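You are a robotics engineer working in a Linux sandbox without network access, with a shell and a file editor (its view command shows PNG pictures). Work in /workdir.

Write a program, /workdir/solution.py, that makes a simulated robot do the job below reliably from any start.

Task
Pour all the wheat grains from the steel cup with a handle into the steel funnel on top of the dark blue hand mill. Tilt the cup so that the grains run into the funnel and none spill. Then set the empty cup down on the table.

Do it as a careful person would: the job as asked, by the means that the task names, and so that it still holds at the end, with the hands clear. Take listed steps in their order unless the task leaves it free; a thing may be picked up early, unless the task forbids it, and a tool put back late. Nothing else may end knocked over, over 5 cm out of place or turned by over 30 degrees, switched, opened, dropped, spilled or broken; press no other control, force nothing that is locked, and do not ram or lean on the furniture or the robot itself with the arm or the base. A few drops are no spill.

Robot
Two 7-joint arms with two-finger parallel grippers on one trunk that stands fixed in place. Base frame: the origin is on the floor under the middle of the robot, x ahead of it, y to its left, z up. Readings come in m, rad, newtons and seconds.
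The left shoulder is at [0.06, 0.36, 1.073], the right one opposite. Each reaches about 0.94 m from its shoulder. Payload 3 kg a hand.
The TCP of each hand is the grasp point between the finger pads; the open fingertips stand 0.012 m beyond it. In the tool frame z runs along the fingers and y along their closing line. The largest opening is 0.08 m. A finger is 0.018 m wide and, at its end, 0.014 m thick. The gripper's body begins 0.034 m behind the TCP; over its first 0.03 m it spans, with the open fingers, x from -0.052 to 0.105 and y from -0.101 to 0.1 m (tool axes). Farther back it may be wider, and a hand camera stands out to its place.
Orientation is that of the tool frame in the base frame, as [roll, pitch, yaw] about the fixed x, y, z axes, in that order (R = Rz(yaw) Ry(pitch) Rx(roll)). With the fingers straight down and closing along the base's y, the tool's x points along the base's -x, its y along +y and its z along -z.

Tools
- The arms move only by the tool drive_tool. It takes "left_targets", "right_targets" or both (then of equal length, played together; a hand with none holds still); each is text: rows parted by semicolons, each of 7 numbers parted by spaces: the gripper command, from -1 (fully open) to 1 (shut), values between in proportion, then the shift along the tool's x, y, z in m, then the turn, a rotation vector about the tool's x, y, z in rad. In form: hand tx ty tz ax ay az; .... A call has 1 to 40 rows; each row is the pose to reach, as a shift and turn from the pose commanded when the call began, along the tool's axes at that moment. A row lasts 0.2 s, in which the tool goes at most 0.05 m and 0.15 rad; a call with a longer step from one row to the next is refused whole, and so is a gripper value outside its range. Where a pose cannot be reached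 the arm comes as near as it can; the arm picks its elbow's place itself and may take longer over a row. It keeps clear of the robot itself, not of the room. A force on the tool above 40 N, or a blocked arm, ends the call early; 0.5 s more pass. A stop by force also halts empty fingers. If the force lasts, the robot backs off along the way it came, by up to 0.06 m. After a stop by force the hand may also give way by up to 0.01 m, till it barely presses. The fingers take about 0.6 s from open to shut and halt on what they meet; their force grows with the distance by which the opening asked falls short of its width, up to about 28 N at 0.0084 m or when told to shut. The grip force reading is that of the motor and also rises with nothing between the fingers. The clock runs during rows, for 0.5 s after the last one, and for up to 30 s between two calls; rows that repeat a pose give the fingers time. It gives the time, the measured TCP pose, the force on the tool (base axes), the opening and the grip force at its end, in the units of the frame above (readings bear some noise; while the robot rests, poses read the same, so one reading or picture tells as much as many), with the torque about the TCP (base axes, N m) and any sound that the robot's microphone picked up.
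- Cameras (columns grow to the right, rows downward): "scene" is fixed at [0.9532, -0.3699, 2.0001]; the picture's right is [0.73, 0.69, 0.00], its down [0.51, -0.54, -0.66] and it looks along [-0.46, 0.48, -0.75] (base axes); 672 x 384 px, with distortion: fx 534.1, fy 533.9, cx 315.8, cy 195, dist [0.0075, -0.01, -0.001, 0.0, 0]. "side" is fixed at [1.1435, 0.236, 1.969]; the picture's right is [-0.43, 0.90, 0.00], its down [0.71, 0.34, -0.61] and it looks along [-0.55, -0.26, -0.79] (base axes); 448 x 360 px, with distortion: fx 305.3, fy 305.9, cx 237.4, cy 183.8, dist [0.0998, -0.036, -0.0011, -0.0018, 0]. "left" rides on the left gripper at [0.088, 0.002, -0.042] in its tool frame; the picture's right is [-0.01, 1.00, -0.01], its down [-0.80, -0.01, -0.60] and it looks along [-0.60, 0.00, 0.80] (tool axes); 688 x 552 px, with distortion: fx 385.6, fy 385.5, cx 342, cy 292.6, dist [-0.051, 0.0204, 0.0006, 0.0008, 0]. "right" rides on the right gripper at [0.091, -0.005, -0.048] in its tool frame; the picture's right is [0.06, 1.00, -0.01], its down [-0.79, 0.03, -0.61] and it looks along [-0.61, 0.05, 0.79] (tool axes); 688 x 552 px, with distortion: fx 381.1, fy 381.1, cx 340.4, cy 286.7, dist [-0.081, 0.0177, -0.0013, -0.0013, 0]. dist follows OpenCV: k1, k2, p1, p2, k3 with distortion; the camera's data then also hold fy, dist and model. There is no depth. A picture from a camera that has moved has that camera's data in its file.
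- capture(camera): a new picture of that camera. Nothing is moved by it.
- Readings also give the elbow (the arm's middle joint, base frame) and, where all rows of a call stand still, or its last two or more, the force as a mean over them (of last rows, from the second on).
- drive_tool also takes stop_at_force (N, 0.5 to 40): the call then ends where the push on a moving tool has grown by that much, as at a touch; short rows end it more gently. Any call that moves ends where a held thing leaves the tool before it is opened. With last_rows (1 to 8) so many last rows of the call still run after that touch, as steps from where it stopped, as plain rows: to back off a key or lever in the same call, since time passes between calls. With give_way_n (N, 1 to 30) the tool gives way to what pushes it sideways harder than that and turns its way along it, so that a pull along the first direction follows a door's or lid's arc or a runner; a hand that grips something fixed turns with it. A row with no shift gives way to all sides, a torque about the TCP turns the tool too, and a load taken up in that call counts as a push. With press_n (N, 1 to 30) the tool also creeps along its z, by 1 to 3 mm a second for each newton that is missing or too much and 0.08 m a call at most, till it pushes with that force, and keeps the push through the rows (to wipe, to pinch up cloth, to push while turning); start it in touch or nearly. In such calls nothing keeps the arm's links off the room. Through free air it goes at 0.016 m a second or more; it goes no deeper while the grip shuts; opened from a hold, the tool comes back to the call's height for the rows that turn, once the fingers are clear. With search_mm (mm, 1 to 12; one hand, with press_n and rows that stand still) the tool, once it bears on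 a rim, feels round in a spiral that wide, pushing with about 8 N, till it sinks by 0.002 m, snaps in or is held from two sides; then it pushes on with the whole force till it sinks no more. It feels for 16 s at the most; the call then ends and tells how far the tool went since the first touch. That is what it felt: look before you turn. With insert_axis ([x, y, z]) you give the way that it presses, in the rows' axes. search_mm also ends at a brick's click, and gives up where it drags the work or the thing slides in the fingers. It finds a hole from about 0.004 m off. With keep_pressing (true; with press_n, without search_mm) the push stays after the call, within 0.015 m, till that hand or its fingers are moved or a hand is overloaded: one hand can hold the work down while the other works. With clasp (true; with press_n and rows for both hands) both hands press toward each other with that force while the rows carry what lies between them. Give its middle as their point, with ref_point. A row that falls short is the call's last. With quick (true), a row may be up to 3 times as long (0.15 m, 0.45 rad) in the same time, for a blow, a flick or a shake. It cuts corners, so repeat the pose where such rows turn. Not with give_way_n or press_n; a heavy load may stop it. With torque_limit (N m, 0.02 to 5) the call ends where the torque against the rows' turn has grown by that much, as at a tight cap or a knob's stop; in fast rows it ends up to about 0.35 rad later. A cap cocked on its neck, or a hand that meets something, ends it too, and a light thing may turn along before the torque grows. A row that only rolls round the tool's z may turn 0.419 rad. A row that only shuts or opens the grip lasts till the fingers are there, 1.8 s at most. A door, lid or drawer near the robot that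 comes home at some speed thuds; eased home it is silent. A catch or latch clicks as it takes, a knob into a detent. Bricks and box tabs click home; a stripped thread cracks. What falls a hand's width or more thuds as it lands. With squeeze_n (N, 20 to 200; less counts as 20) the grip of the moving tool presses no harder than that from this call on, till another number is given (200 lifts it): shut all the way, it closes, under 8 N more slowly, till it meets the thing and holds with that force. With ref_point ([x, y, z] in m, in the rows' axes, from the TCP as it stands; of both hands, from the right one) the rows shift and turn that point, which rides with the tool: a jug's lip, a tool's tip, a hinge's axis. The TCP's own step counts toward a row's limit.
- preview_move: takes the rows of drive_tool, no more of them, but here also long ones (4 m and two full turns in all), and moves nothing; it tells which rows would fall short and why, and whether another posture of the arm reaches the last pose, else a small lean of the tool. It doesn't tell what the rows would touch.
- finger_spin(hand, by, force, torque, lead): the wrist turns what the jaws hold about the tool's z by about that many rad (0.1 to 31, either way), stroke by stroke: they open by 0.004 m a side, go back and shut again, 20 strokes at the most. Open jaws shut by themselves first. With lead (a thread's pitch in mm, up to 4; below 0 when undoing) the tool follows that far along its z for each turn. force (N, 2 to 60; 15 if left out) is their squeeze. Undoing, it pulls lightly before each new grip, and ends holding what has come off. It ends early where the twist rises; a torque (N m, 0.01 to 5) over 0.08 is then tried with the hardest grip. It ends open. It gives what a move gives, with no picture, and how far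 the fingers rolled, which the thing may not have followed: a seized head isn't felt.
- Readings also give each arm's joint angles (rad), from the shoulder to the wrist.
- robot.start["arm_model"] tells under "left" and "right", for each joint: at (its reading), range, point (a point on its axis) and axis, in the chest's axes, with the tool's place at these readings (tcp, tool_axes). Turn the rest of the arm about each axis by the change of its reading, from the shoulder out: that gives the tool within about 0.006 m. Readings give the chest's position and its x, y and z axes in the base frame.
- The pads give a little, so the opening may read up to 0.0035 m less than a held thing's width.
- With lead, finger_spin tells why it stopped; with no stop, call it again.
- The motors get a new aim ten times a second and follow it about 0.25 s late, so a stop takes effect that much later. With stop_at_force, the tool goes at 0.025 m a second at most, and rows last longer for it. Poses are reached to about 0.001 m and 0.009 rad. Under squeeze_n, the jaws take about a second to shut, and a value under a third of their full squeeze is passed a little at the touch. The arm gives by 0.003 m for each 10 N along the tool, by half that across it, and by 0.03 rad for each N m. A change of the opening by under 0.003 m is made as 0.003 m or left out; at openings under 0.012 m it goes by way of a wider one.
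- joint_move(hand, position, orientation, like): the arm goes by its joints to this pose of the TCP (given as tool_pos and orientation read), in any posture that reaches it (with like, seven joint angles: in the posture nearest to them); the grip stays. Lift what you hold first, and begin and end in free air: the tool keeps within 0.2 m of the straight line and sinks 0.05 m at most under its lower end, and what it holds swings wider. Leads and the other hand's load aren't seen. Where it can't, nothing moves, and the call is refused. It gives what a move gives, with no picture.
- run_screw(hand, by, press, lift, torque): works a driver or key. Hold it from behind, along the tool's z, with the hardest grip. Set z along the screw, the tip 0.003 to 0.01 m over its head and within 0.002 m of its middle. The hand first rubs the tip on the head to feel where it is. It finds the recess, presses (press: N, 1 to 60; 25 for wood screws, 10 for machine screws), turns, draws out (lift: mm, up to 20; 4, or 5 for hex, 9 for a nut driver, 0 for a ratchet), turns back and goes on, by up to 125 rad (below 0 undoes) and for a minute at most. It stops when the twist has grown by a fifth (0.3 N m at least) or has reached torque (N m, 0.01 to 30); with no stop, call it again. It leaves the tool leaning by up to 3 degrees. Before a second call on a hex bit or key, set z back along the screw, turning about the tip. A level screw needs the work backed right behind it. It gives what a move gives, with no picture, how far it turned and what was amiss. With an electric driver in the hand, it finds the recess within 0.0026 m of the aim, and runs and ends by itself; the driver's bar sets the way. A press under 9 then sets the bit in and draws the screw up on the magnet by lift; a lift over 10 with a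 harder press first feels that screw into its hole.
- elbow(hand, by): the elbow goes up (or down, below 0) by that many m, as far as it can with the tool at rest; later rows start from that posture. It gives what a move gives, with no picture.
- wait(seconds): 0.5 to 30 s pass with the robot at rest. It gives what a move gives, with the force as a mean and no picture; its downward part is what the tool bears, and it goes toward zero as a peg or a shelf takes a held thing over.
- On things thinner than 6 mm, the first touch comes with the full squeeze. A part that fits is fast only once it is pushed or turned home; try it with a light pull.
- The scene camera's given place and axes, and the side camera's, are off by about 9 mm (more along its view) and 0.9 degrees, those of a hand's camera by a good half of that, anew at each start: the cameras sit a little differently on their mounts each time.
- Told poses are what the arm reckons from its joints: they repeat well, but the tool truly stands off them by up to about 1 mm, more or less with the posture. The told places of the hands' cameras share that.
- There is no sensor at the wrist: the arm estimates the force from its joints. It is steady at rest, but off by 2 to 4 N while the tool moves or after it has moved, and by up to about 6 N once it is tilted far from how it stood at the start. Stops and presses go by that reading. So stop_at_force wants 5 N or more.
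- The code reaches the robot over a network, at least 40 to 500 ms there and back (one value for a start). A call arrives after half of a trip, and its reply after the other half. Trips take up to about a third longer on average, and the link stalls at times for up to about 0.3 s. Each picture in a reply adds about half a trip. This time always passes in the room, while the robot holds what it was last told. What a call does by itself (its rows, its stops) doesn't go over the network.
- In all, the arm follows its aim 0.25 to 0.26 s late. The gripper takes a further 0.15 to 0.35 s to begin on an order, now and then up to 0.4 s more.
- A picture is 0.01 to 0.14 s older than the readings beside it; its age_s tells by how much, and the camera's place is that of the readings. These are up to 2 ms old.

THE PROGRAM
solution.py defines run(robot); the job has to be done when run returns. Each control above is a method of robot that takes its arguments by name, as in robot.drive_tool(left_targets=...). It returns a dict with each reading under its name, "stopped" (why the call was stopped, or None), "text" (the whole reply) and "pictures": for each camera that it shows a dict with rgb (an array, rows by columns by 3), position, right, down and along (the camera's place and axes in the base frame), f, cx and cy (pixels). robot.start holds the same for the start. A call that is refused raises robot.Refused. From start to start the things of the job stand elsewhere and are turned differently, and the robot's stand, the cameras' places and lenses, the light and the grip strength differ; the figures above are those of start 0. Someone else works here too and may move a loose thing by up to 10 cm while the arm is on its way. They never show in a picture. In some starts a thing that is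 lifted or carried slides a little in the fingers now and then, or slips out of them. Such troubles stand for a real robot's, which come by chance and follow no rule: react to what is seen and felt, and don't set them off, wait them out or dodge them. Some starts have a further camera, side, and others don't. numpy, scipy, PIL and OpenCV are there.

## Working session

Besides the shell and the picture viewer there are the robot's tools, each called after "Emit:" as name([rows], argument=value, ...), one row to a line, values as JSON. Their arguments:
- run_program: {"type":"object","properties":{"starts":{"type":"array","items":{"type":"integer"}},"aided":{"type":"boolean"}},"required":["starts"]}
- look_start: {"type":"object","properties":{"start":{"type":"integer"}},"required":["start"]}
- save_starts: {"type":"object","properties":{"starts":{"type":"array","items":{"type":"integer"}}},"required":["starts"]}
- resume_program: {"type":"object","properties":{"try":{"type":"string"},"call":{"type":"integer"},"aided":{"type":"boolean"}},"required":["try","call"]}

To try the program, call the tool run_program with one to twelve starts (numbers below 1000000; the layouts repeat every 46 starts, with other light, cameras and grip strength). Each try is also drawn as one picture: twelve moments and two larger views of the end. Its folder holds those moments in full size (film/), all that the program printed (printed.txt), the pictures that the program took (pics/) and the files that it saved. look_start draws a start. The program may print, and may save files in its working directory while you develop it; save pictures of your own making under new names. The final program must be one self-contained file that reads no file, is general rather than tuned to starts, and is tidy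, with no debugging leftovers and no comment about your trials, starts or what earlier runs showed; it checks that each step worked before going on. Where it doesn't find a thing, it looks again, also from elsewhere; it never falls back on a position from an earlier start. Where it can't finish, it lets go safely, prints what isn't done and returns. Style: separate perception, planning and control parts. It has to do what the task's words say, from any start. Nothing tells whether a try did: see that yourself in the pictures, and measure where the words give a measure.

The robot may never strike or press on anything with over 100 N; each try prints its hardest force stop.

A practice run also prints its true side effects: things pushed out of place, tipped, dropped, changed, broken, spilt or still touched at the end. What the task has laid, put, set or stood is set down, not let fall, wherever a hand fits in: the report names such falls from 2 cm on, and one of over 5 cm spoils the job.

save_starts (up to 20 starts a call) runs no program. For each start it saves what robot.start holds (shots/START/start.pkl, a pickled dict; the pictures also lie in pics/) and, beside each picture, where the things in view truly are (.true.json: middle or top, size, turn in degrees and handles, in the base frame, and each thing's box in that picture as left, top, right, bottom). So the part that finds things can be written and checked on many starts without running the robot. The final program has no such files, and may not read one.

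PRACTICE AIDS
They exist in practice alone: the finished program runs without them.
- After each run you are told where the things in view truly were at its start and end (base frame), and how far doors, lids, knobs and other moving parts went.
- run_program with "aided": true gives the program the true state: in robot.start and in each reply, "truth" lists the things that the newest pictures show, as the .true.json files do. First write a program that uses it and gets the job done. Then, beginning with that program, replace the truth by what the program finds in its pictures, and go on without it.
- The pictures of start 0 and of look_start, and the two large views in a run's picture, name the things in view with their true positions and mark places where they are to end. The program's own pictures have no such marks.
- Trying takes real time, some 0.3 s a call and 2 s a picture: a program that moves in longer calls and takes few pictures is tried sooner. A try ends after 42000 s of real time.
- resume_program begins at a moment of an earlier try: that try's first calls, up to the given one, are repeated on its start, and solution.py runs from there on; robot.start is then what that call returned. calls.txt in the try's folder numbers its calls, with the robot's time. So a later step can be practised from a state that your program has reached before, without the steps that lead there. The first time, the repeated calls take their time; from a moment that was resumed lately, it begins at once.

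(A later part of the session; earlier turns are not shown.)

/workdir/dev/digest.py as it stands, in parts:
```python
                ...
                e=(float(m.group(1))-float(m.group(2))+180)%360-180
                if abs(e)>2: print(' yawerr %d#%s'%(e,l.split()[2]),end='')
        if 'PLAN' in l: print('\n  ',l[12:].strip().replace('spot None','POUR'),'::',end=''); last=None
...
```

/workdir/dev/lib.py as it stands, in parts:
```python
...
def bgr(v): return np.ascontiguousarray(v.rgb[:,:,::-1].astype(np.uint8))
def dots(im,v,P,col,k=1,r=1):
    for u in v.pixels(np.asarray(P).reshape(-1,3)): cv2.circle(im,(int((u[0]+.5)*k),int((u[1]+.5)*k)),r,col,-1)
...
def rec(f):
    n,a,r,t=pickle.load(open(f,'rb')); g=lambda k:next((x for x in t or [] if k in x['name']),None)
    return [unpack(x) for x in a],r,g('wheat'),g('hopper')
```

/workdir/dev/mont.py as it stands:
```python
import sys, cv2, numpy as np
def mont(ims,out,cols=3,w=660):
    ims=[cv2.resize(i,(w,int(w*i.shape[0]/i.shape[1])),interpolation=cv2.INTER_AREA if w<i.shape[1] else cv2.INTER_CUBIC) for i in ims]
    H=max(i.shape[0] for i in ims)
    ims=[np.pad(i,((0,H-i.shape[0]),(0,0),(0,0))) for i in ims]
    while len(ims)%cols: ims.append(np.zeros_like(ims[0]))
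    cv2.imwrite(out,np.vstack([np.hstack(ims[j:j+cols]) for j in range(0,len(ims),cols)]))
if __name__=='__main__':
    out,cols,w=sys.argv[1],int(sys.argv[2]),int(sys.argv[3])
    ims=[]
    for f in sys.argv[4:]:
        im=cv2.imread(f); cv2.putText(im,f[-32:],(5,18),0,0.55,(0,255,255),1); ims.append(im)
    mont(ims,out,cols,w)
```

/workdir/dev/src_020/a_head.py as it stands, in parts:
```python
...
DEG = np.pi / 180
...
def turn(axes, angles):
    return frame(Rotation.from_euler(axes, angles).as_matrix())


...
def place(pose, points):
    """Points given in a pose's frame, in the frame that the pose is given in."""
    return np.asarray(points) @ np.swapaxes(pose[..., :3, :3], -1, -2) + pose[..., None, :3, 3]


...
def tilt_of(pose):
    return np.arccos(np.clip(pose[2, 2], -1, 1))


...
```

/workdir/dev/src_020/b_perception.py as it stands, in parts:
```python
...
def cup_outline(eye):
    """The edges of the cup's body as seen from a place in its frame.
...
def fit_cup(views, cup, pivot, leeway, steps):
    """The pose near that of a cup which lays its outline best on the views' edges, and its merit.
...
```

Emit:
run_program(starts=[104,105,106,107,108,109,110,111,112,113,114,115], aided=true)

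```text
start 104: the program ran to its end; ended at 201 s after 92 calls; force stops 0; side effects: none; picture: runs/021_start104/film.png
truly, at the start (base frame, m): cup of wheat middle [0.657, 0.143, 0.907], turned 118.0 degrees; grain mill's hopper middle [0.651, -0.207, 1.182], turned -6.0 degrees
truly, at the end (base frame, m): cup of wheat middle [0.441, 0.251, 0.907], turned 89.0 degrees; grain mill's hopper middle [0.651, -0.207, 1.182], turned -6.0 degrees
truly, parts that move: grain mill crank turns from 0 (shut) to 360 (open) degrees: 0 at the start, 0 to 0 on the way, 0 at the end; burr screw turns from 0 (shut) to 90 (open) degrees: 0 at the start, 0 to 0 on the way, 0 at the end; kitchen scale tare button slides from 0 (shut) to 2 (open) mm: -0 at the start, -0 to -0 on the way, -0 at the end; grain mill crank grip turns from 0 (shut) to 360 (open) degrees: 0 at the start, 0 to 0 on the way, 0 at the end
The wheat is in the funnel and the empty cup stands on the table.

start 105: the program ran to its end; ended at 191 s after 94 calls; force stops 0; side effects: none; picture: runs/021_start105/film.png
truly, at the start (base frame, m): cup of wheat middle [0.75, 0.215, 0.899], turned 120.0 degrees; grain mill's hopper middle [0.728, -0.211, 1.174], turned 3.0 degrees
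truly, at the end (base frame, m): cup of wheat middle [0.473, 0.182, 0.899], turned -59.0 degrees; grain mill's hopper middle [0.728, -0.211, 1.174], turned 3.0 degrees
truly, parts that move: grain mill crank turns from 0 (shut) to 360 (open) degrees: 0 at the start, 0 to 0 on the way, 0 at the end; burr screw turns from 0 (shut) to 90 (open) degrees: 0 at the start, 0 to 0 on the way, 0 at the end; kitchen scale tare button slides from 0 (shut) to 2 (open) mm: -0 at the start, -0 to -0 on the way, -0 at the end; grain mill crank grip turns from 0 (shut) to 360 (open) degrees: 0 at the start, 0 to 0 on the way, 0 at the end
The wheat is in the funnel and the empty cup stands on the table.

start 106: the program ran to its end; ended at 344 s after 174 calls; force stops 0; side effects: none; picture: runs/021_start106/film.png
truly, at the start (base frame, m): cup of wheat middle [0.519, 0.458, 0.893], turned 130.0 degrees; grain mill's hopper middle [0.673, -0.18, 1.168], turned -4.0 degrees
truly, at the end (base frame, m): cup of wheat middle [0.422, 0.27, 0.893], turned 93.0 degrees; grain mill's hopper middle [0.673, -0.18, 1.168], turned -4.0 degrees
truly, parts that move: burr screw turns from 0 (shut) to 90 (open) degrees: 0 at the start, 0 to 0 on the way, 0 at the end; grain mill crank turns from 0 (shut) to 360 (open) degrees: 0 at the start, 0 to 0 on the way, 0 at the end; kitchen scale tare button slides from 0 (shut) to 2 (open) mm: -0 at the start, -0 to -0 on the way, -0 at the end; table right north drawer slides from 0 (shut) to 288 (open) mm: 0 at the start, 0 to 0 on the way, 0 at the end; grain mill crank grip turns from 0 (shut) to 360 (open) degrees: 0 at the start, 0 to 0 on the way, 0 at the end
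Looking again, because the cup has slid toward the fingertips.
Looking again, because the cup has slid toward the fingertips.
Looking again, because the cup has slid toward the fingertips.
The wheat is in the funnel and the empty cup stands on the table.

start 107: the program ran to its end; ended at 193 s after 88 calls; force stops 0; side effects: none; picture: runs/021_start107/film.png
truly, at the start (base frame, m): cup of wheat middle [0.489, 0.533, 0.902], turned 52.0 degrees; grain mill's hopper middle [0.7, -0.087, 1.177], turned 3.0 degrees; grain mill crank middle [0.614, -0.091, 1.027], turned to 0.0 degrees (shut 0.0, open 360.0); burr screw middle [0.813, -0.082, 1.069], turned to 0.0 degrees (shut 0.0, open 90.0)
truly, at the end (base frame, m): cup of wheat middle [0.405, 0.271, 0.902], turned -93.0 degrees; grain mill's hopper middle [0.7, -0.087, 1.177], turned 3.0 degrees
truly, parts that move: grain mill crank turns from 0 (shut) to 360 (open) degrees: 0 at the start, 0 to 0 on the way, 0 at the end; burr screw turns from 0 (shut) to 90 (open) degrees: 0 at the start, 0 to 0 on the way, 0 at the end; kitchen scale tare button slides from 0 (shut) to 2 (open) mm: -0 at the start, -0 to -0 on the way, -0 at the end; grain mill crank grip turns from 0 (shut) to 360 (open) degrees: 0 at the start, 0 to 0 on the way, 0 at the end
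The wheat is in the funnel and the empty cup stands on the table.

start 108: the program ran to its end; ended at 203 s after 89 calls; force stops 0; side effects: none; picture: runs/021_start108/film.png
truly, at the start (base frame, m): cup of wheat middle [0.597, 0.386, 0.895], turned -97.0 degrees; grain mill's hopper middle [0.643, -0.243, 1.17], turned -4.0 degrees
truly, at the end (base frame, m): cup of wheat middle [0.422, 0.255, 0.895], turned -90.0 degrees; grain mill's hopper middle [0.643, -0.243, 1.17], turned -4.0 degrees
truly, parts that move: burr screw turns from 0 (shut) to 90 (open) degrees: 0 at the start, 0 to 0 on the way, 0 at the end; grain mill crank turns from 0 (shut) to 360 (open) degrees: 0 at the start, 0 to 0 on the way, 0 at the end; grain mill crank grip turns from 0 (shut) to 360 (open) degrees: 0 at the start, 0 to 0 on the way, 0 at the end; kitchen scale tare button slides from 0 (shut) to 2 (open) mm: -0 at the start, -0 to -0 on the way, -0 at the end
The wheat is in the funnel and the empty cup stands on the table.

start 109: the program ran to its end; ended at 326 s after 147 calls; force stops 0; side effects: none; picture: runs/021_start109/film.png
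truly, at the start (base frame, m): cup of wheat middle [0.818, -0.056, 0.905], turned -65.0 degrees; grain mill's hopper middle [0.637, -0.264, 1.18], turned -6.0 degrees
truly, at the end (base frame, m): cup of wheat middle [0.641, 0.298, 0.905], turned 34.0 degrees; grain mill's hopper middle [0.637, -0.264, 1.18], turned -6.0 degrees
truly, parts that move: grain mill crank turns from 0 (shut) to 360 (open) degrees: 0 at the start, 0 to 0 on the way, 0 at the end; burr screw turns from 0 (shut) to 90 (open) degrees: 0 at the start, 0 to 0 on the way, 0 at the end; grain mill crank grip turns from 0 (shut) to 360 (open) degrees: 0 at the start, 0 to 0 on the way, 0 at the end; kitchen scale tare button slides from 0 (shut) to 2 (open) mm: -0 at the start, -0 to -0 on the way, -0 at the end
While setting the cup down: no place was found to stand the cup.
The wheat is in the funnel and the empty cup stands on the table.

start 110: the program ran to its end; ended at 157 s after 86 calls; force stops 0; side effects: none; picture: runs/021_start110/film.png
truly, at the start (base frame, m): cup of wheat middle [0.728, 0.267, 0.894], turned 126.0 degrees; grain mill's hopper middle [0.693, -0.184, 1.169], turned -2.0 degrees
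truly, at the end (base frame, m): cup of wheat middle [0.421, 0.009, 0.894], turned 120.0 degrees; grain mill's hopper middle [0.693, -0.184, 1.169], turned -2.0 degrees
truly, parts that move: grain mill crank turns from 0 (shut) to 360 (open) degrees: 0 at the start, 0 to 0 on the way, 0 at the end; burr screw turns from 0 (shut) to 90 (open) degrees: 0 at the start, 0 to 0 on the way, 0 at the end; kitchen scale tare button slides from 0 (shut) to 2 (open) mm: -0 at the start, -0 to -0 on the way, -0 at the end; grain mill crank grip turns from 0 (shut) to 360 (open) degrees: 0 at the start, 0 to 0 on the way, 0 at the end; table right north drawer slides from 0 (shut) to 288 (open) mm: 0 at the start, 0 to 0 on the way, 0 at the end
The wheat is in the funnel and the empty cup stands on the table.

start 111: the program ran to its end; ended at 267 s after 126 calls; force stops 0; side effects: none; picture: runs/021_start111/film.png
truly, at the start (base frame, m): cup of wheat middle [0.606, 0.301, 0.902], turned 153.0 degrees; grain mill's hopper middle [0.664, -0.156, 1.177], turned -4.0 degrees
truly, at the end (base frame, m): cup of wheat middle [0.43, 0.264, 0.902], turned 92.0 degrees; grain mill's hopper middle [0.664, -0.156, 1.177], turned -4.0 degrees
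truly, parts that move: grain mill crank turns from 0 (shut) to 360 (open) degrees: 0 at the start, 0 to 0 on the way, 0 at the end; burr screw turns from 0 (shut) to 90 (open) degrees: 0 at the start, 0 to 0 on the way, 0 at the end; kitchen scale tare button slides from 0 (shut) to 2 (open) mm: -0 at the start, -0 to -0 on the way, -0 at the end; grain mill crank grip turns from 0 (shut) to 360 (open) degrees: 0 at the start, 0 to 0 on the way, 0 at the end
Looking again, because the cup has slid toward the fingertips.
The wheat is in the funnel and the empty cup stands on the table.

start 112: the program ran to its end; ended at 213 s after 102 calls; force stops 0; side effects: none; picture: runs/021_start112/film.png
truly, at the start (base frame, m): cup of wheat middle [0.77, 0.167, 0.901], turned -92.0 degrees; grain mill's hopper middle [0.733, -0.075, 1.176], turned 3.0 degrees
truly, at the end (base frame, m): cup of wheat middle [0.641, 0.094, 0.901], turned -117.0 degrees; grain mill's hopper middle [0.733, -0.075, 1.176], turned 3.0 degrees
truly, parts that move: grain mill crank turns from 0 (shut) to 360 (open) degrees: 0 at the start, 0 to 0 on the way, 0 at the end; burr screw turns from 0 (shut) to 90 (open) degrees: 0 at the start, 0 to 0 on the way, 0 at the end; grain mill crank grip turns from 0 (shut) to 360 (open) degrees: 0 at the start, 0 to 0 on the way, 0 at the end; kitchen scale tare button slides from 0 (shut) to 2 (open) mm: -0 at the start, -0 to -0 on the way, -0 at the end; table left south drawer slides from 0 (shut) to 288 (open) mm: 0 at the start, 0 to 0 on the way, 0 at the end
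The wheat is in the funnel and the empty cup stands on the table.

start 113: the program ran to its end; ended at 296 s after 123 calls; force stops 0; side effects: none; picture: runs/021_start113/film.png
truly, at the start (base frame, m): cup of wheat middle [0.692, 0.379, 0.907], turned 115.0 degrees; grain mill's hopper middle [0.677, -0.178, 1.182], turned 0.0 degrees
truly, at the end (base frame, m): cup of wheat middle [0.661, 0.061, 0.907], turned -91.0 degrees; grain mill's hopper middle [0.677, -0.178, 1.182], turned 0.0 degrees
truly, parts that move: grain mill crank turns from 0 (shut) to 360 (open) degrees: 0 at the start, 0 to 0 on the way, 0 at the end; burr screw turns from 0 (shut) to 90 (open) degrees: 0 at the start, 0 to 0 on the way, 0 at the end; kitchen scale tare button slides from 0 (shut) to 2 (open) mm: -0 at the start, -0 to -0 on the way, -0 at the end; grain mill crank grip turns from 0 (shut) to 360 (open) degrees: 0 at the start, 0 to 0 on the way, 0 at the end
Looking again, because the cup has slid toward the fingertips.
The wheat is in the funnel and the empty cup stands on the table.

start 114: the program ran to its end; ended at 204 s after 90 calls; force stops 0; side effects: none; picture: runs/021_start114/film.png
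truly, at the start (base frame, m): cup of wheat middle [0.545, 0.347, 0.899], turned 81.0 degrees; grain mill's hopper middle [0.73, -0.154, 1.175], turned 0.0 degrees
truly, at the end (base frame, m): cup of wheat middle [0.501, -0.09, 0.899], turned -31.0 degrees; grain mill's hopper middle [0.73, -0.154, 1.175], turned 0.0 degrees
truly, parts that move: grain mill crank turns from 0 (shut) to 360 (open) degrees: 0 at the start, 0 to 0 on the way, 0 at the end; burr screw turns from 0 (shut) to 90 (open) degrees: 0 at the start, 0 to 0 on the way, 0 at the end; kitchen scale tare button slides from 0 (shut) to 2 (open) mm: -0 at the start, -0 to -0 on the way, -0 at the end; grain mill crank grip turns from 0 (shut) to 360 (open) degrees: 0 at the start, 0 to 0 on the way, 0 at the end
The wheat is in the funnel and the empty cup stands on the table.

start 115: the program ran to its end; ended at 209 s after 96 calls; force stops 0; side effects: none; picture: runs/021_start115/film.png
truly, at the start (base frame, m): cup of wheat middle [0.748, 0.383, 0.896], turned -37.0 degrees; grain mill's hopper middle [0.711, -0.083, 1.171], turned 4.0 degrees
truly, at the end (base frame, m): cup of wheat middle [0.644, 0.154, 0.896], turned -59.0 degrees; grain mill's hopper middle [0.711, -0.083, 1.171], turned 4.0 degrees
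truly, parts that move: grain mill crank turns from 0 (shut) to 360 (open) degrees: 0 at the start, 0 to 0 on the way, 0 at the end; burr screw turns from 0 (shut) to 90 (open) degrees: 0 at the start, 0 to 0 on the way, 0 at the end; kitchen scale tare button slides from 0 (shut) to 2 (open) mm: -0 at the start, -0 to -0 on the way, -0 at the end; table right north drawer slides from 0 (shut) to 288 (open) mm: 0 at the start, 0 to 0 on the way, 0 at the end; grain mill crank grip turns from 0 (shut) to 360 (open) degrees: 0 at the start, 0 to 0 on the way, 0 at the end; table left south drawer slides from 0 (shut) to 288 (open) mm: 0 at the start, 0 to 0 on the way, 0 at the end
The wheat is in the funnel and the empty cup stands on the table.
```

```bash
cd /workdir && sed -i 's/if abs(e)>2: print/if abs(e)>4: print/' dev/digest.py; python3 dev/digest.py 021 | cut -c1-200; awk '/PLAN/{n++} n==2' runs/021_start109/log.txt | sed -n '22,70p' | sed 's/q \[[^]]*\]//' | cut -c1-190
```

```text
== 021_start104 OK  F[-0.5  0.7 -1.1]
   left ease 1.00 cost 0.34 side 1 pitch 79 ang 128 spot [0.44  0.228 0.948] :: g2.8 26 27 27 27 28 27
   right ease 1.00 cost 0.12 side -1 pitch 79 ang 200 POUR :: g2.8 28 27 28 29 26 27 27 27 26 26 27 yaw:NONE#43
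   min room 0.019
== 021_start105 OK  F[ 1.8 -0.5 -0.1]
   left ease 0.99 cost 0.34 side 1 pitch 79 ang 200 spot [0.46  0.204 0.941] :: g2.9 28 28 27 28 28 28
   right ease 1.00 cost 0.08 side -1 pitch 79 ang 200 POUR :: g2.9 28 g2.8 22 g2.9 22 23 21 21 22 g2.8 22 22 23 22
   min room 0.018
== 021_start106 Looking again, because the cup has slid toward the fingertips. Looking again, because the cup has slid toward the fingertips. Looking again, because the cup has slid toward the fingert
   left ease 1.00 cost 0.36 side -1 pitch 79 ang 200 spot [0.416 0.236 0.937] :: g3.1 28 g2.8 20 21 20 20 20
   left ease 1.00 cost 0.36 side -1 pitch 79 ang 200 spot [0.416 0.236 0.937] :: g3.1 27 g2.8 15 15 15 15 16
   left ease 1.00 cost 0.36 side -1 pitch 79 ang 200 spot [0.42  0.244 0.937] :: g3.1 27 27 27 28 28 28
   right ease 1.00 cost 0.13 side -1 pitch 79 ang 200 POUR :: g2.8 29 4 3 3 3 4
   right ease 1.00 cost 0.13 side -1 pitch 79 ang 200 POUR :: g2.8 27 27 27 28 27 28 27 27 28 28 28
   min room 0.018
== 021_start107 OK  F[-0.8  0.  -0.1]
   left ease 0.96 cost 0.44 side 1 pitch 70 ang 236 spot [0.408 0.296 0.944] :: g2.7 24 24 24 23 23 23
   right ease 0.91 cost 0.09 side -1 pitch 79 ang 200 POUR :: g2.7 27 27 26 27 26 27 27 27 26 27 26
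   min room 0.016
== 021_start108 OK  find:NONE#1 F[ 1.8 -1.3 -0.6]
   left ease 1.00 cost 0.38 side 1 pitch 70 ang 200 spot [0.424 0.28  0.936] :: g3.2 23 23 24 23 23 23
   right ease 1.00 cost 0.10 side -1 pitch 79 ang 200 POUR :: g2.9 28 29 30 27 28 29 29 29 30 30 28
   min room 0.016
== 021_start109 While setting the cup down: no place was found to stand the cup. OK  F[-0.1  0.5  0.4]
   left ease 1.00 cost 0.41 side -1 pitch 70 ang 164 spot [0.444 0.22  0.947] :: g3.9 23 23 23 23 23 23
   right ease 1.00 cost 0.12 side -1 pitch 79 ang 200 POUR :: g2.7 24(+3°#26) 26 26 g2.9 26 g2.7 25 g2.9 24(-3°#31) g2.7 28 27 12(+114°#34) STOP  'stopped in row 18 (right hand): the arm was blocked (
      48 fallen_cup tilt 85.0 true 85 err [ 2. -3. 4.]
   left ease 0.66 cost 0.52 side 1 pitch 54 ang 188 spot [0.62  0.288 0.947] ::
      49 cup_again tilt 86.3 true 85 err [4. 1. 2.]
      50 cup_again tilt 86.2 true 85 err [4. 1. 3.] g5.1 15 13 13 g5.0 16 14 13 yawerr -5#63
   min room -0.053
== 021_start110 OK  F[ 0.1 -0.5 -0.7]
   left ease 1.00 cost 0.33 side 1 pitch 79 ang 164 spot [ 0.432 -0.012  0.935] :: g2.8 27 22 22 22 22 22
   right ease 1.00 cost 0.11 side -1 pitch 79 ang 200 POUR :: g2.8 27 27 27 27 27 27 28 29 27 27 27
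   min room 0.016
== 021_start111 Looking again, because the cup has slid toward the fingertips. OK  F[-1.7  1.8 -2.8]
   left ease 1.00 cost 0.36 side -1 pitch 79 ang 200 spot [0.428 0.24  0.941] :: g2.9 27 27 27 26 27 27
   right ease 1.00 cost 0.13 side -1 pitch 79 ang 200 POUR :: g2.9 27 22 22 20 22 21 21 21
   right ease 1.00 cost 0.13 side -1 pitch 79 ang 200 POUR :: g2.9 27 27 28 27 28 27 27 28 27 27 27
   min room 0.016
== 021_start112 OK  F[-1.6  1.7  0.8]
   left ease 1.00 cost 0.40 side 1 pitch 79 ang 128 spot [0.652 0.116 0.944] :: g3.0 27 27 27 27 27 27
   right ease 1.00 cost 0.19 side -1 pitch 70 ang 200 POUR :: g3.0 23 23 23 22 23 23 g2.9 23 24 23 23 23
   min room 0.017
== 021_start113 Looking again, because the cup has slid toward the fingertips. OK  F[-0.6 -1.5 -0.8]
   left ease 1.00 cost 0.32 side 1 pitch 79 ang 164 spot [0.66  0.088 0.948] :: g3.0 27 22 22 22 21 22
   left ease 1.00 cost 0.32 side 1 pitch 79 ang 164 spot [0.66  0.084 0.948] :: g3.0 27 27 27 28 28 28
   right ease 1.00 cost 0.08 side -1 pitch 79 ang 200 POUR :: g3.0 27 28 28 27 24(-3°#45) 28 27 g2.7 28 27 27 27
   min room 0.017
== 021_start114 OK  F[-0.7 -0.3 -2. ]
   left ease 1.00 cost 0.36 side -1 pitch 79 ang 164 spot [ 0.48  -0.076  0.94 ] :: g3.0 28 27 27 29 29 29
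   right ease 0.91 cost 0.11 side 1 pitch 79 ang 200 POUR :: g3.0 27 28 28 28 28 28 g2.7 28 g3.0 28 30 27 28 yaw:NONE#43
   min room 0.015
== 021_start115 OK  F[ 0.1  1.8 -1.7]
   left ease 1.00 cost 0.28 side -1 pitch 79 ang 164 spot [0.632 0.176 0.936] :: g2.9 28 28 28 27 28 28
   right ease 1.00 cost 0.08 side -1 pitch 79 ang 200 POUR :: g3.0 27 27 27 27 28 27 g2.9 27 29 28 27 27
   min room 0.016
 129.4 SEE 30 cup_in_hand tilt 63.5 true 65 err [ 1. -1. -0.] rot [-0.9  1.  -0.1] pos [-32.2  -9.8 -25.3]
 135.8 drive r [ 0.649 -0.306  1.326]   room 0.019 gap 0.0029 F [ 1.  1. -2.] 
 135.8 SEE 31 cup_in_hand tilt 93.9 true 97 err [ 1. -1.  2.] rot [-0.6  1.1 -0.1] pos [-32.4  -9.6 -24.5]
 142.0 drive r [ 0.619 -0.28   1.36 ]   room 0.018 gap 0.0027 F [ 4.  1. -2.] 
 144.7 wait r [ 0.619 -0.279  1.36 ]   room 0.018 gap 0.0027 F [ 4.  1. -2.] 
 144.7 SEE 32 cup_in_hand tilt 129.7 true 128 err [-1. -1.  0.] rot [ 2.6 -4.1  0.3] pos [-31.8 -12.7 -28.4]
 152.2 drive r [ 0.574 -0.118  1.303]   room 0.098 gap 0.0027 F [ 0. -2.  1.] 
 152.2 SEE 33 cup_in_hand tilt 2.5 true 2 err [ 0. -1.  0.] rot [-1.   2.2 -0.2] pos [-32.  -11.4 -27. ]
 158.6 drive r [0.453 0.188 1.032]   room 0.195 gap 0.0027 F [ 1. -1. -1.] 
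 158.6 SEE 34 cup_in_hand tilt 115.3 true 1 err [-37. -14.  30.] rot [ 12.3 113.7  12.7] pos [-25.5 -24.4 -12.4]
 166.0 drive r [0.46  0.194 0.984]   room -0.053 gap 0.0027 F [3. 0. 2.] {'stopped': 'stopped in row 18 (right hand): the arm was blocked (forearm on something outside); the commanded pose i
 166.0 SEE 35 cup_in_hand tilt 25.8 true 91 err [-27. -11. -41.] rot [-0.2  0.5 -0.7] pos [-26.1 -25.1 -12.4]
 168.4 drive r [0.462 0.193 1.041]   room 0.001 gap 0.0027 F [ 3.  0. -1.] {'hardest press of base, trunk or arm so far': '35 N', 'stops so far': 1}
 168.4 SEE 36 cup_in_hand tilt 25.9 true 91 err [-26. -10. -43.] rot [ 0.1 -0.   0.4] pos [-27.3 -23.  -11.1]
 168.4 SEE 37 cup_in_hand tilt 24.6 true 91 err [-30. -12. -42.] rot [-0.1 -1.3 -0.2] pos [-24.2 -28.1  -9.7]
 168.4 SEE 38 cup_in_hand tilt 27.5 true 91 err [-33. -14. -40.] rot [-0.  3. -0.] pos [-23.3 -29.5 -10. ]
 174.5 drive r [0.454 0.188 1.032]   room 0.195 gap 0.0027 F [ 2. -1. -0.] {'hardest press of base, trunk or arm so far': '35 N', 'stops so far': 1}
 174.5 SEE 39 cup_in_hand tilt 163.9 true 1 err [ 8. -8. 82.] rot [ 0.3 73.  -1. ] pos [-24.2 -30.6  16.1]
 178.2 drive r [0.457 0.188 1.025]   room 0.164 gap 0.0027 F [ 1. -3. -2.] {'right hand out of reach, approached as far as the arm can': 'row 6 (row 6: the arm is stretched; short by 0.002 m
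 178.2 SEE 40 cup_in_hand tilt 158.6 true 28 err [27.  9. 81.] rot [  7.6 -19.   -0.3] pos [-22.1 -34.   26.3]
 183.8 drive r [0.457 0.188 0.929]   room 0.068 gap 0.0027 F [ 3. -4. -1.] {'stopped': "stopped in row 5 (right hand): the force on the tool changed by as much as was asked; the commanded po
 185.7 drive r [0.457 0.188 0.929]   room 0.067 gap 0.0359 F [ 2. -4. -1.] {'hardest press of base, trunk or arm so far': '35 N', 'stops so far': 1}
 187.5 drive r [0.473 0.19  0.951]   room 0.090 gap 0.0359 F [ 0. -0. -1.] {'right hand out of reach, approached as far as the arm can': 'row 5 (row 5: the arm is stretched; short by 0.009 m
 188.5 drive r [0.473 0.189 0.952]   room 0.090 gap 0.0359 F [-0. -1. -1.] {'right hand out of reach, approached as far as the arm can': 'row 1 (row 1: the arm is stretched; short by 0.022 m
 191.8 joint r [ 0.561 -0.114  1.303]  dq 0.00 room 0.094 gap 0.0357 F [-0. -2. -0.] {'hardest press of base, trunk or arm so far': '35 N', 'stops so far': 1}
 194.2 joint r [ 0.319 -0.449  1.453]  dq 0.01 room 0.324 gap 0.0357 F [-1.  2.  1.] {'hardest press of base, trunk or arm so far': '35 N', 'stops so far': 1}
 194.2 SEE 41 bare_table 
 194.2 SEE 42 locate_cups [array([ 0.662, -0.507,  0.947])] true ([0.5, 0.205, 0.889], 85)
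 194.2 SEE 43 locate_newcomers [array([0.48 , 0.2  , 0.902])] true ([0.5, 0.205, 0.889], 85)
 198.5 joint r [ 0.53  -0.448  1.339]  dq 0.10 room 0.163 gap 0.0357 F [ 0.  2. -0.] {'hardest press of base, trunk or arm so far': '35 N', 'stops so far': 1}
 200.8 joint r [ 0.672 -0.536  1.129]  dq 0.01 room 0.133 gap 0.0357 F [ 1. -2. -1.] {'hardest press of base, trunk or arm so far': '35 N', 'stops so far': 1}
 200.8 SEE 44 find NONE
 203.3 joint r [ 0.644 -0.484  1.13 ]  dq 0.02 room 0.085 gap 0.0357 F [ 2. -2. -1.] {'hardest press of base, trunk or arm so far': '35 N', 'stops so far': 1}
 203.3 SEE 45 find NONE
 206.6 joint r [ 0.654 -0.591  1.111]  dq 0.03 room 0.216 gap 0.0357 F [ 1. -1.  2.] {'hardest press of base, trunk or arm so far': '35 N', 'stops so far': 1}
 206.6 SEE 46 find NONE
 210.3 joint r [ 0.528 -0.455  1.319]  dq 0.16 room 0.157 gap 0.0357 F [ 2.  0. -0.] {'hardest press of base, trunk or arm so far': '35 N', 'stops so far': 1}
 212.4 joint r [ 0.32  -0.45   1.453]  dq 0.01 room 0.325 gap 0.0357 F [0. 2. 1.] {'hardest press of base, trunk or arm so far': '35 N', 'stops so far': 1}
 215.7 joint l [0.534 0.141 1.094]  dq 0.01 room 0.159 gap 0.0357 F [-1.  0.  1.] {'hardest press of base, trunk or arm so far': '35 N', 'stops so far': 1}
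 217.9 joint l [0.502 0.195 1.109]  dq 0.10 room 0.266 gap 0.0357 F [-0.  0. -0.] {'hardest press of base, trunk or arm so far': '35 N', 'stops so far': 1}
 220.1 joint l [0.493 0.211 1.106]  dq 0.10 room 0.244 gap 0.0357 F [ 0. -1. -0.] {'hardest press of base, trunk or arm so far': '35 N', 'stops so far': 1}
 221.8 joint l [0.488 0.221 1.108]  dq 0.07 room 0.257 gap 0.0357 F [-0.  0.  2.] {'hardest press of base, trunk or arm so far': '35 N', 'stops so far': 1}
 224.1 joint l [0.473 0.158 1.067]  dq 0.02 room 0.193 gap 0.0357 F [-2. -1. -0.] {'hardest press of base, trunk or arm so far': '35 N', 'stops so far': 1}
 225.9 joint l [0.474 0.065 1.06 ]  dq 0.01 room 0.110 gap 0.0357 F [-2. -2. -1.] {'hardest press of base, trunk or arm so far': '35 N', 'stops so far': 1}
 228.4 joint l [0.476 0.242 1.105]  dq 0.00 room 0.230 gap 0.0357 F [ 1. -1. -1.] {'hardest press of base, trunk or arm so far': '35 N', 'stops so far': 1}
 228.4 SEE 47 cup_pose yaw 99 true 98.0
 228.4 SEE 48 fallen_cup tilt 85.0 true 85 err [ 2. -3.  4.]
```

```bash
cd /workdir && cat > dev/v_fit.py <<'E'
from lib import *
ims=[]
def fits(view,tool,held):
    leeway = block_diag(np.diag([0.005, 0.001, 0.008]), [3 * DEG * np.cross(held[:3, 2], [0, 1, 0]), [0, 9 * DEG, 0]])
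    return [fit_cup([view], tool @ turn("y", swing) @ held, tool, leeway, np.geomspace(0.0015, 0.0006, 6)) for swing in np.array([0, 25, -25, 50, -50, 75, -75]) * DEG]
for spec in sys.argv[1:]:
    run,ns=spec.split(':')
    for n in ns.split(','):
        a,r,c,h=rec(glob.glob(f'/workdir/runs/{run}/rec/{int(n):03d}_*')[0]); v=a[0]; im=((bgr(v)/255)**0.7*255).astype(np.uint8)
        F=fits(*a); print(spec,n,np.round([f[1] for f in F],2),[round(tilt_of(f[0])/DEG) for f in F],c['tilt'])
        for cup,col in ((a[1]@r,(0,0,255)),(F[0][0],(0,255,0))):
            dots(im,v,place(cup,np.vstack([e[0] for e in cup_outline(place(inv(cup),v.eye)[0])])),col,r=2)
        ims.append(im)
mont(ims,'viz/m.png',3,600)
E
dev/py dev/v_fit.py 021_start109:31,33,34 019_start46:69 021_start106:57 021_start113:45
```

```text
021_start109:31,33,34 31 [0.74 0.64 0.73 0.71 0.7  0.6  0.48] [94, 75, 96, 65, 111, 55, 121] 97
021_start109:31,33,34 33 [0.67 0.7  0.7  0.63 0.31 0.59 0.48] [2, 3, 4, 62, 39, 80, 37] 2
021_start109:31,33,34 34 [0.6  0.62 0.6  0.67 0.52 0.78 0.54] [2, 2, 3, 104, 21, 115, 36] 1
019_start46:69 69 [0.55 0.63 0.56 0.75 0.82 0.68 0.79] [63, 141, 63, 131, 48, 153, 47] 48Traceback (most recent call last):
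  File "/workdir/dev/v_fit.py", line 11, in <module>
    for cup,col in ((a[1]@r,(0,0,255)),(F[0][0],(0,255,0))):
                     ~~~~^~
ValueError: matmul: Input operand 1 does not have enough dimensions (has 0, gufunc core with signature (n?,k),(k,m?)->(n?,m?) requires 1)
```

View /workdir/viz/m.png

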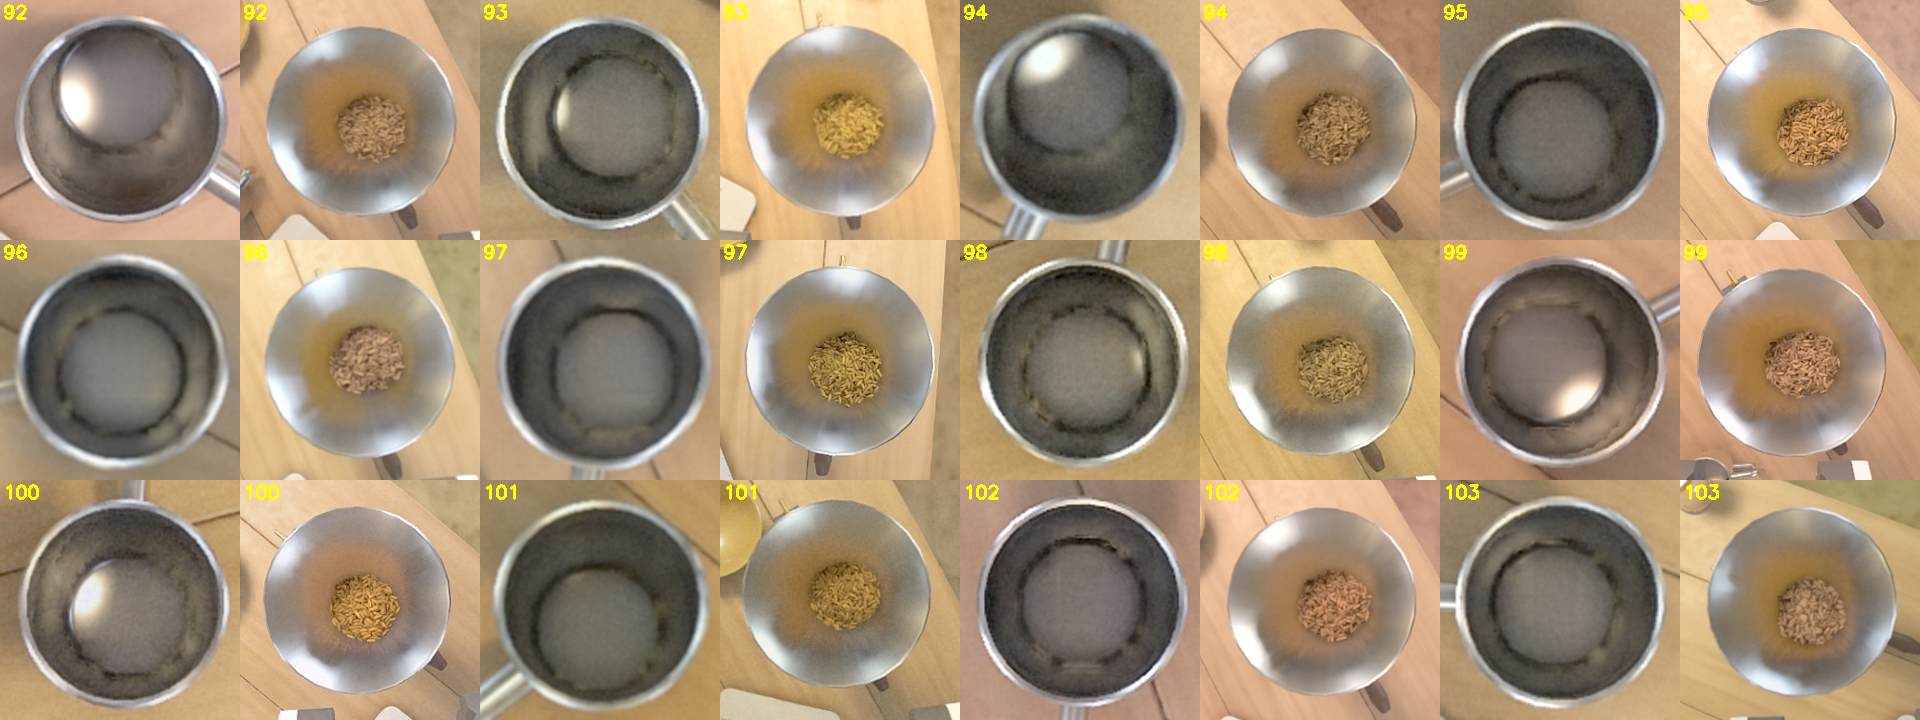

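```bash
cd /workdir && sed -i 's/((a\[1\]@r,(0,0,255))/((max(F,key=lambda f:f[1])[0],(0,0,255))/' dev/v_fit.py; dev/py dev/v_fit.py 021_start109:31,33,34 019_start46:69 021_start106:57 021_start113:45
```

```text
021_start109:31,33,34 31 [0.74 0.64 0.73 0.71 0.7  0.6  0.48] [94, 75, 96, 65, 111, 55, 121] 97
021_start109:31,33,34 33 [0.67 0.7  0.7  0.63 0.31 0.59 0.48] [2, 3, 4, 62, 39, 80, 37] 2
021_start109:31,33,34 34 [0.6  0.62 0.6  0.67 0.52 0.78 0.54] [2, 2, 3, 104, 21, 115, 36] 1
019_start46:69 69 [0.55 0.63 0.56 0.75 0.82 0.68 0.79] [63, 141, 63, 131, 48, 153, 47] 48
021_start106:57 57 [0.77 0.47 0.56 0.49 0.55 0.5  0.48] [1, 22, 16, 35, 35, 86, 62] 1
021_start113:45 45 [0.6  0.69 0.68 0.62 0.65 0.65 0.41] [63, 59, 59, 39, 71, 56, 126] 66
```

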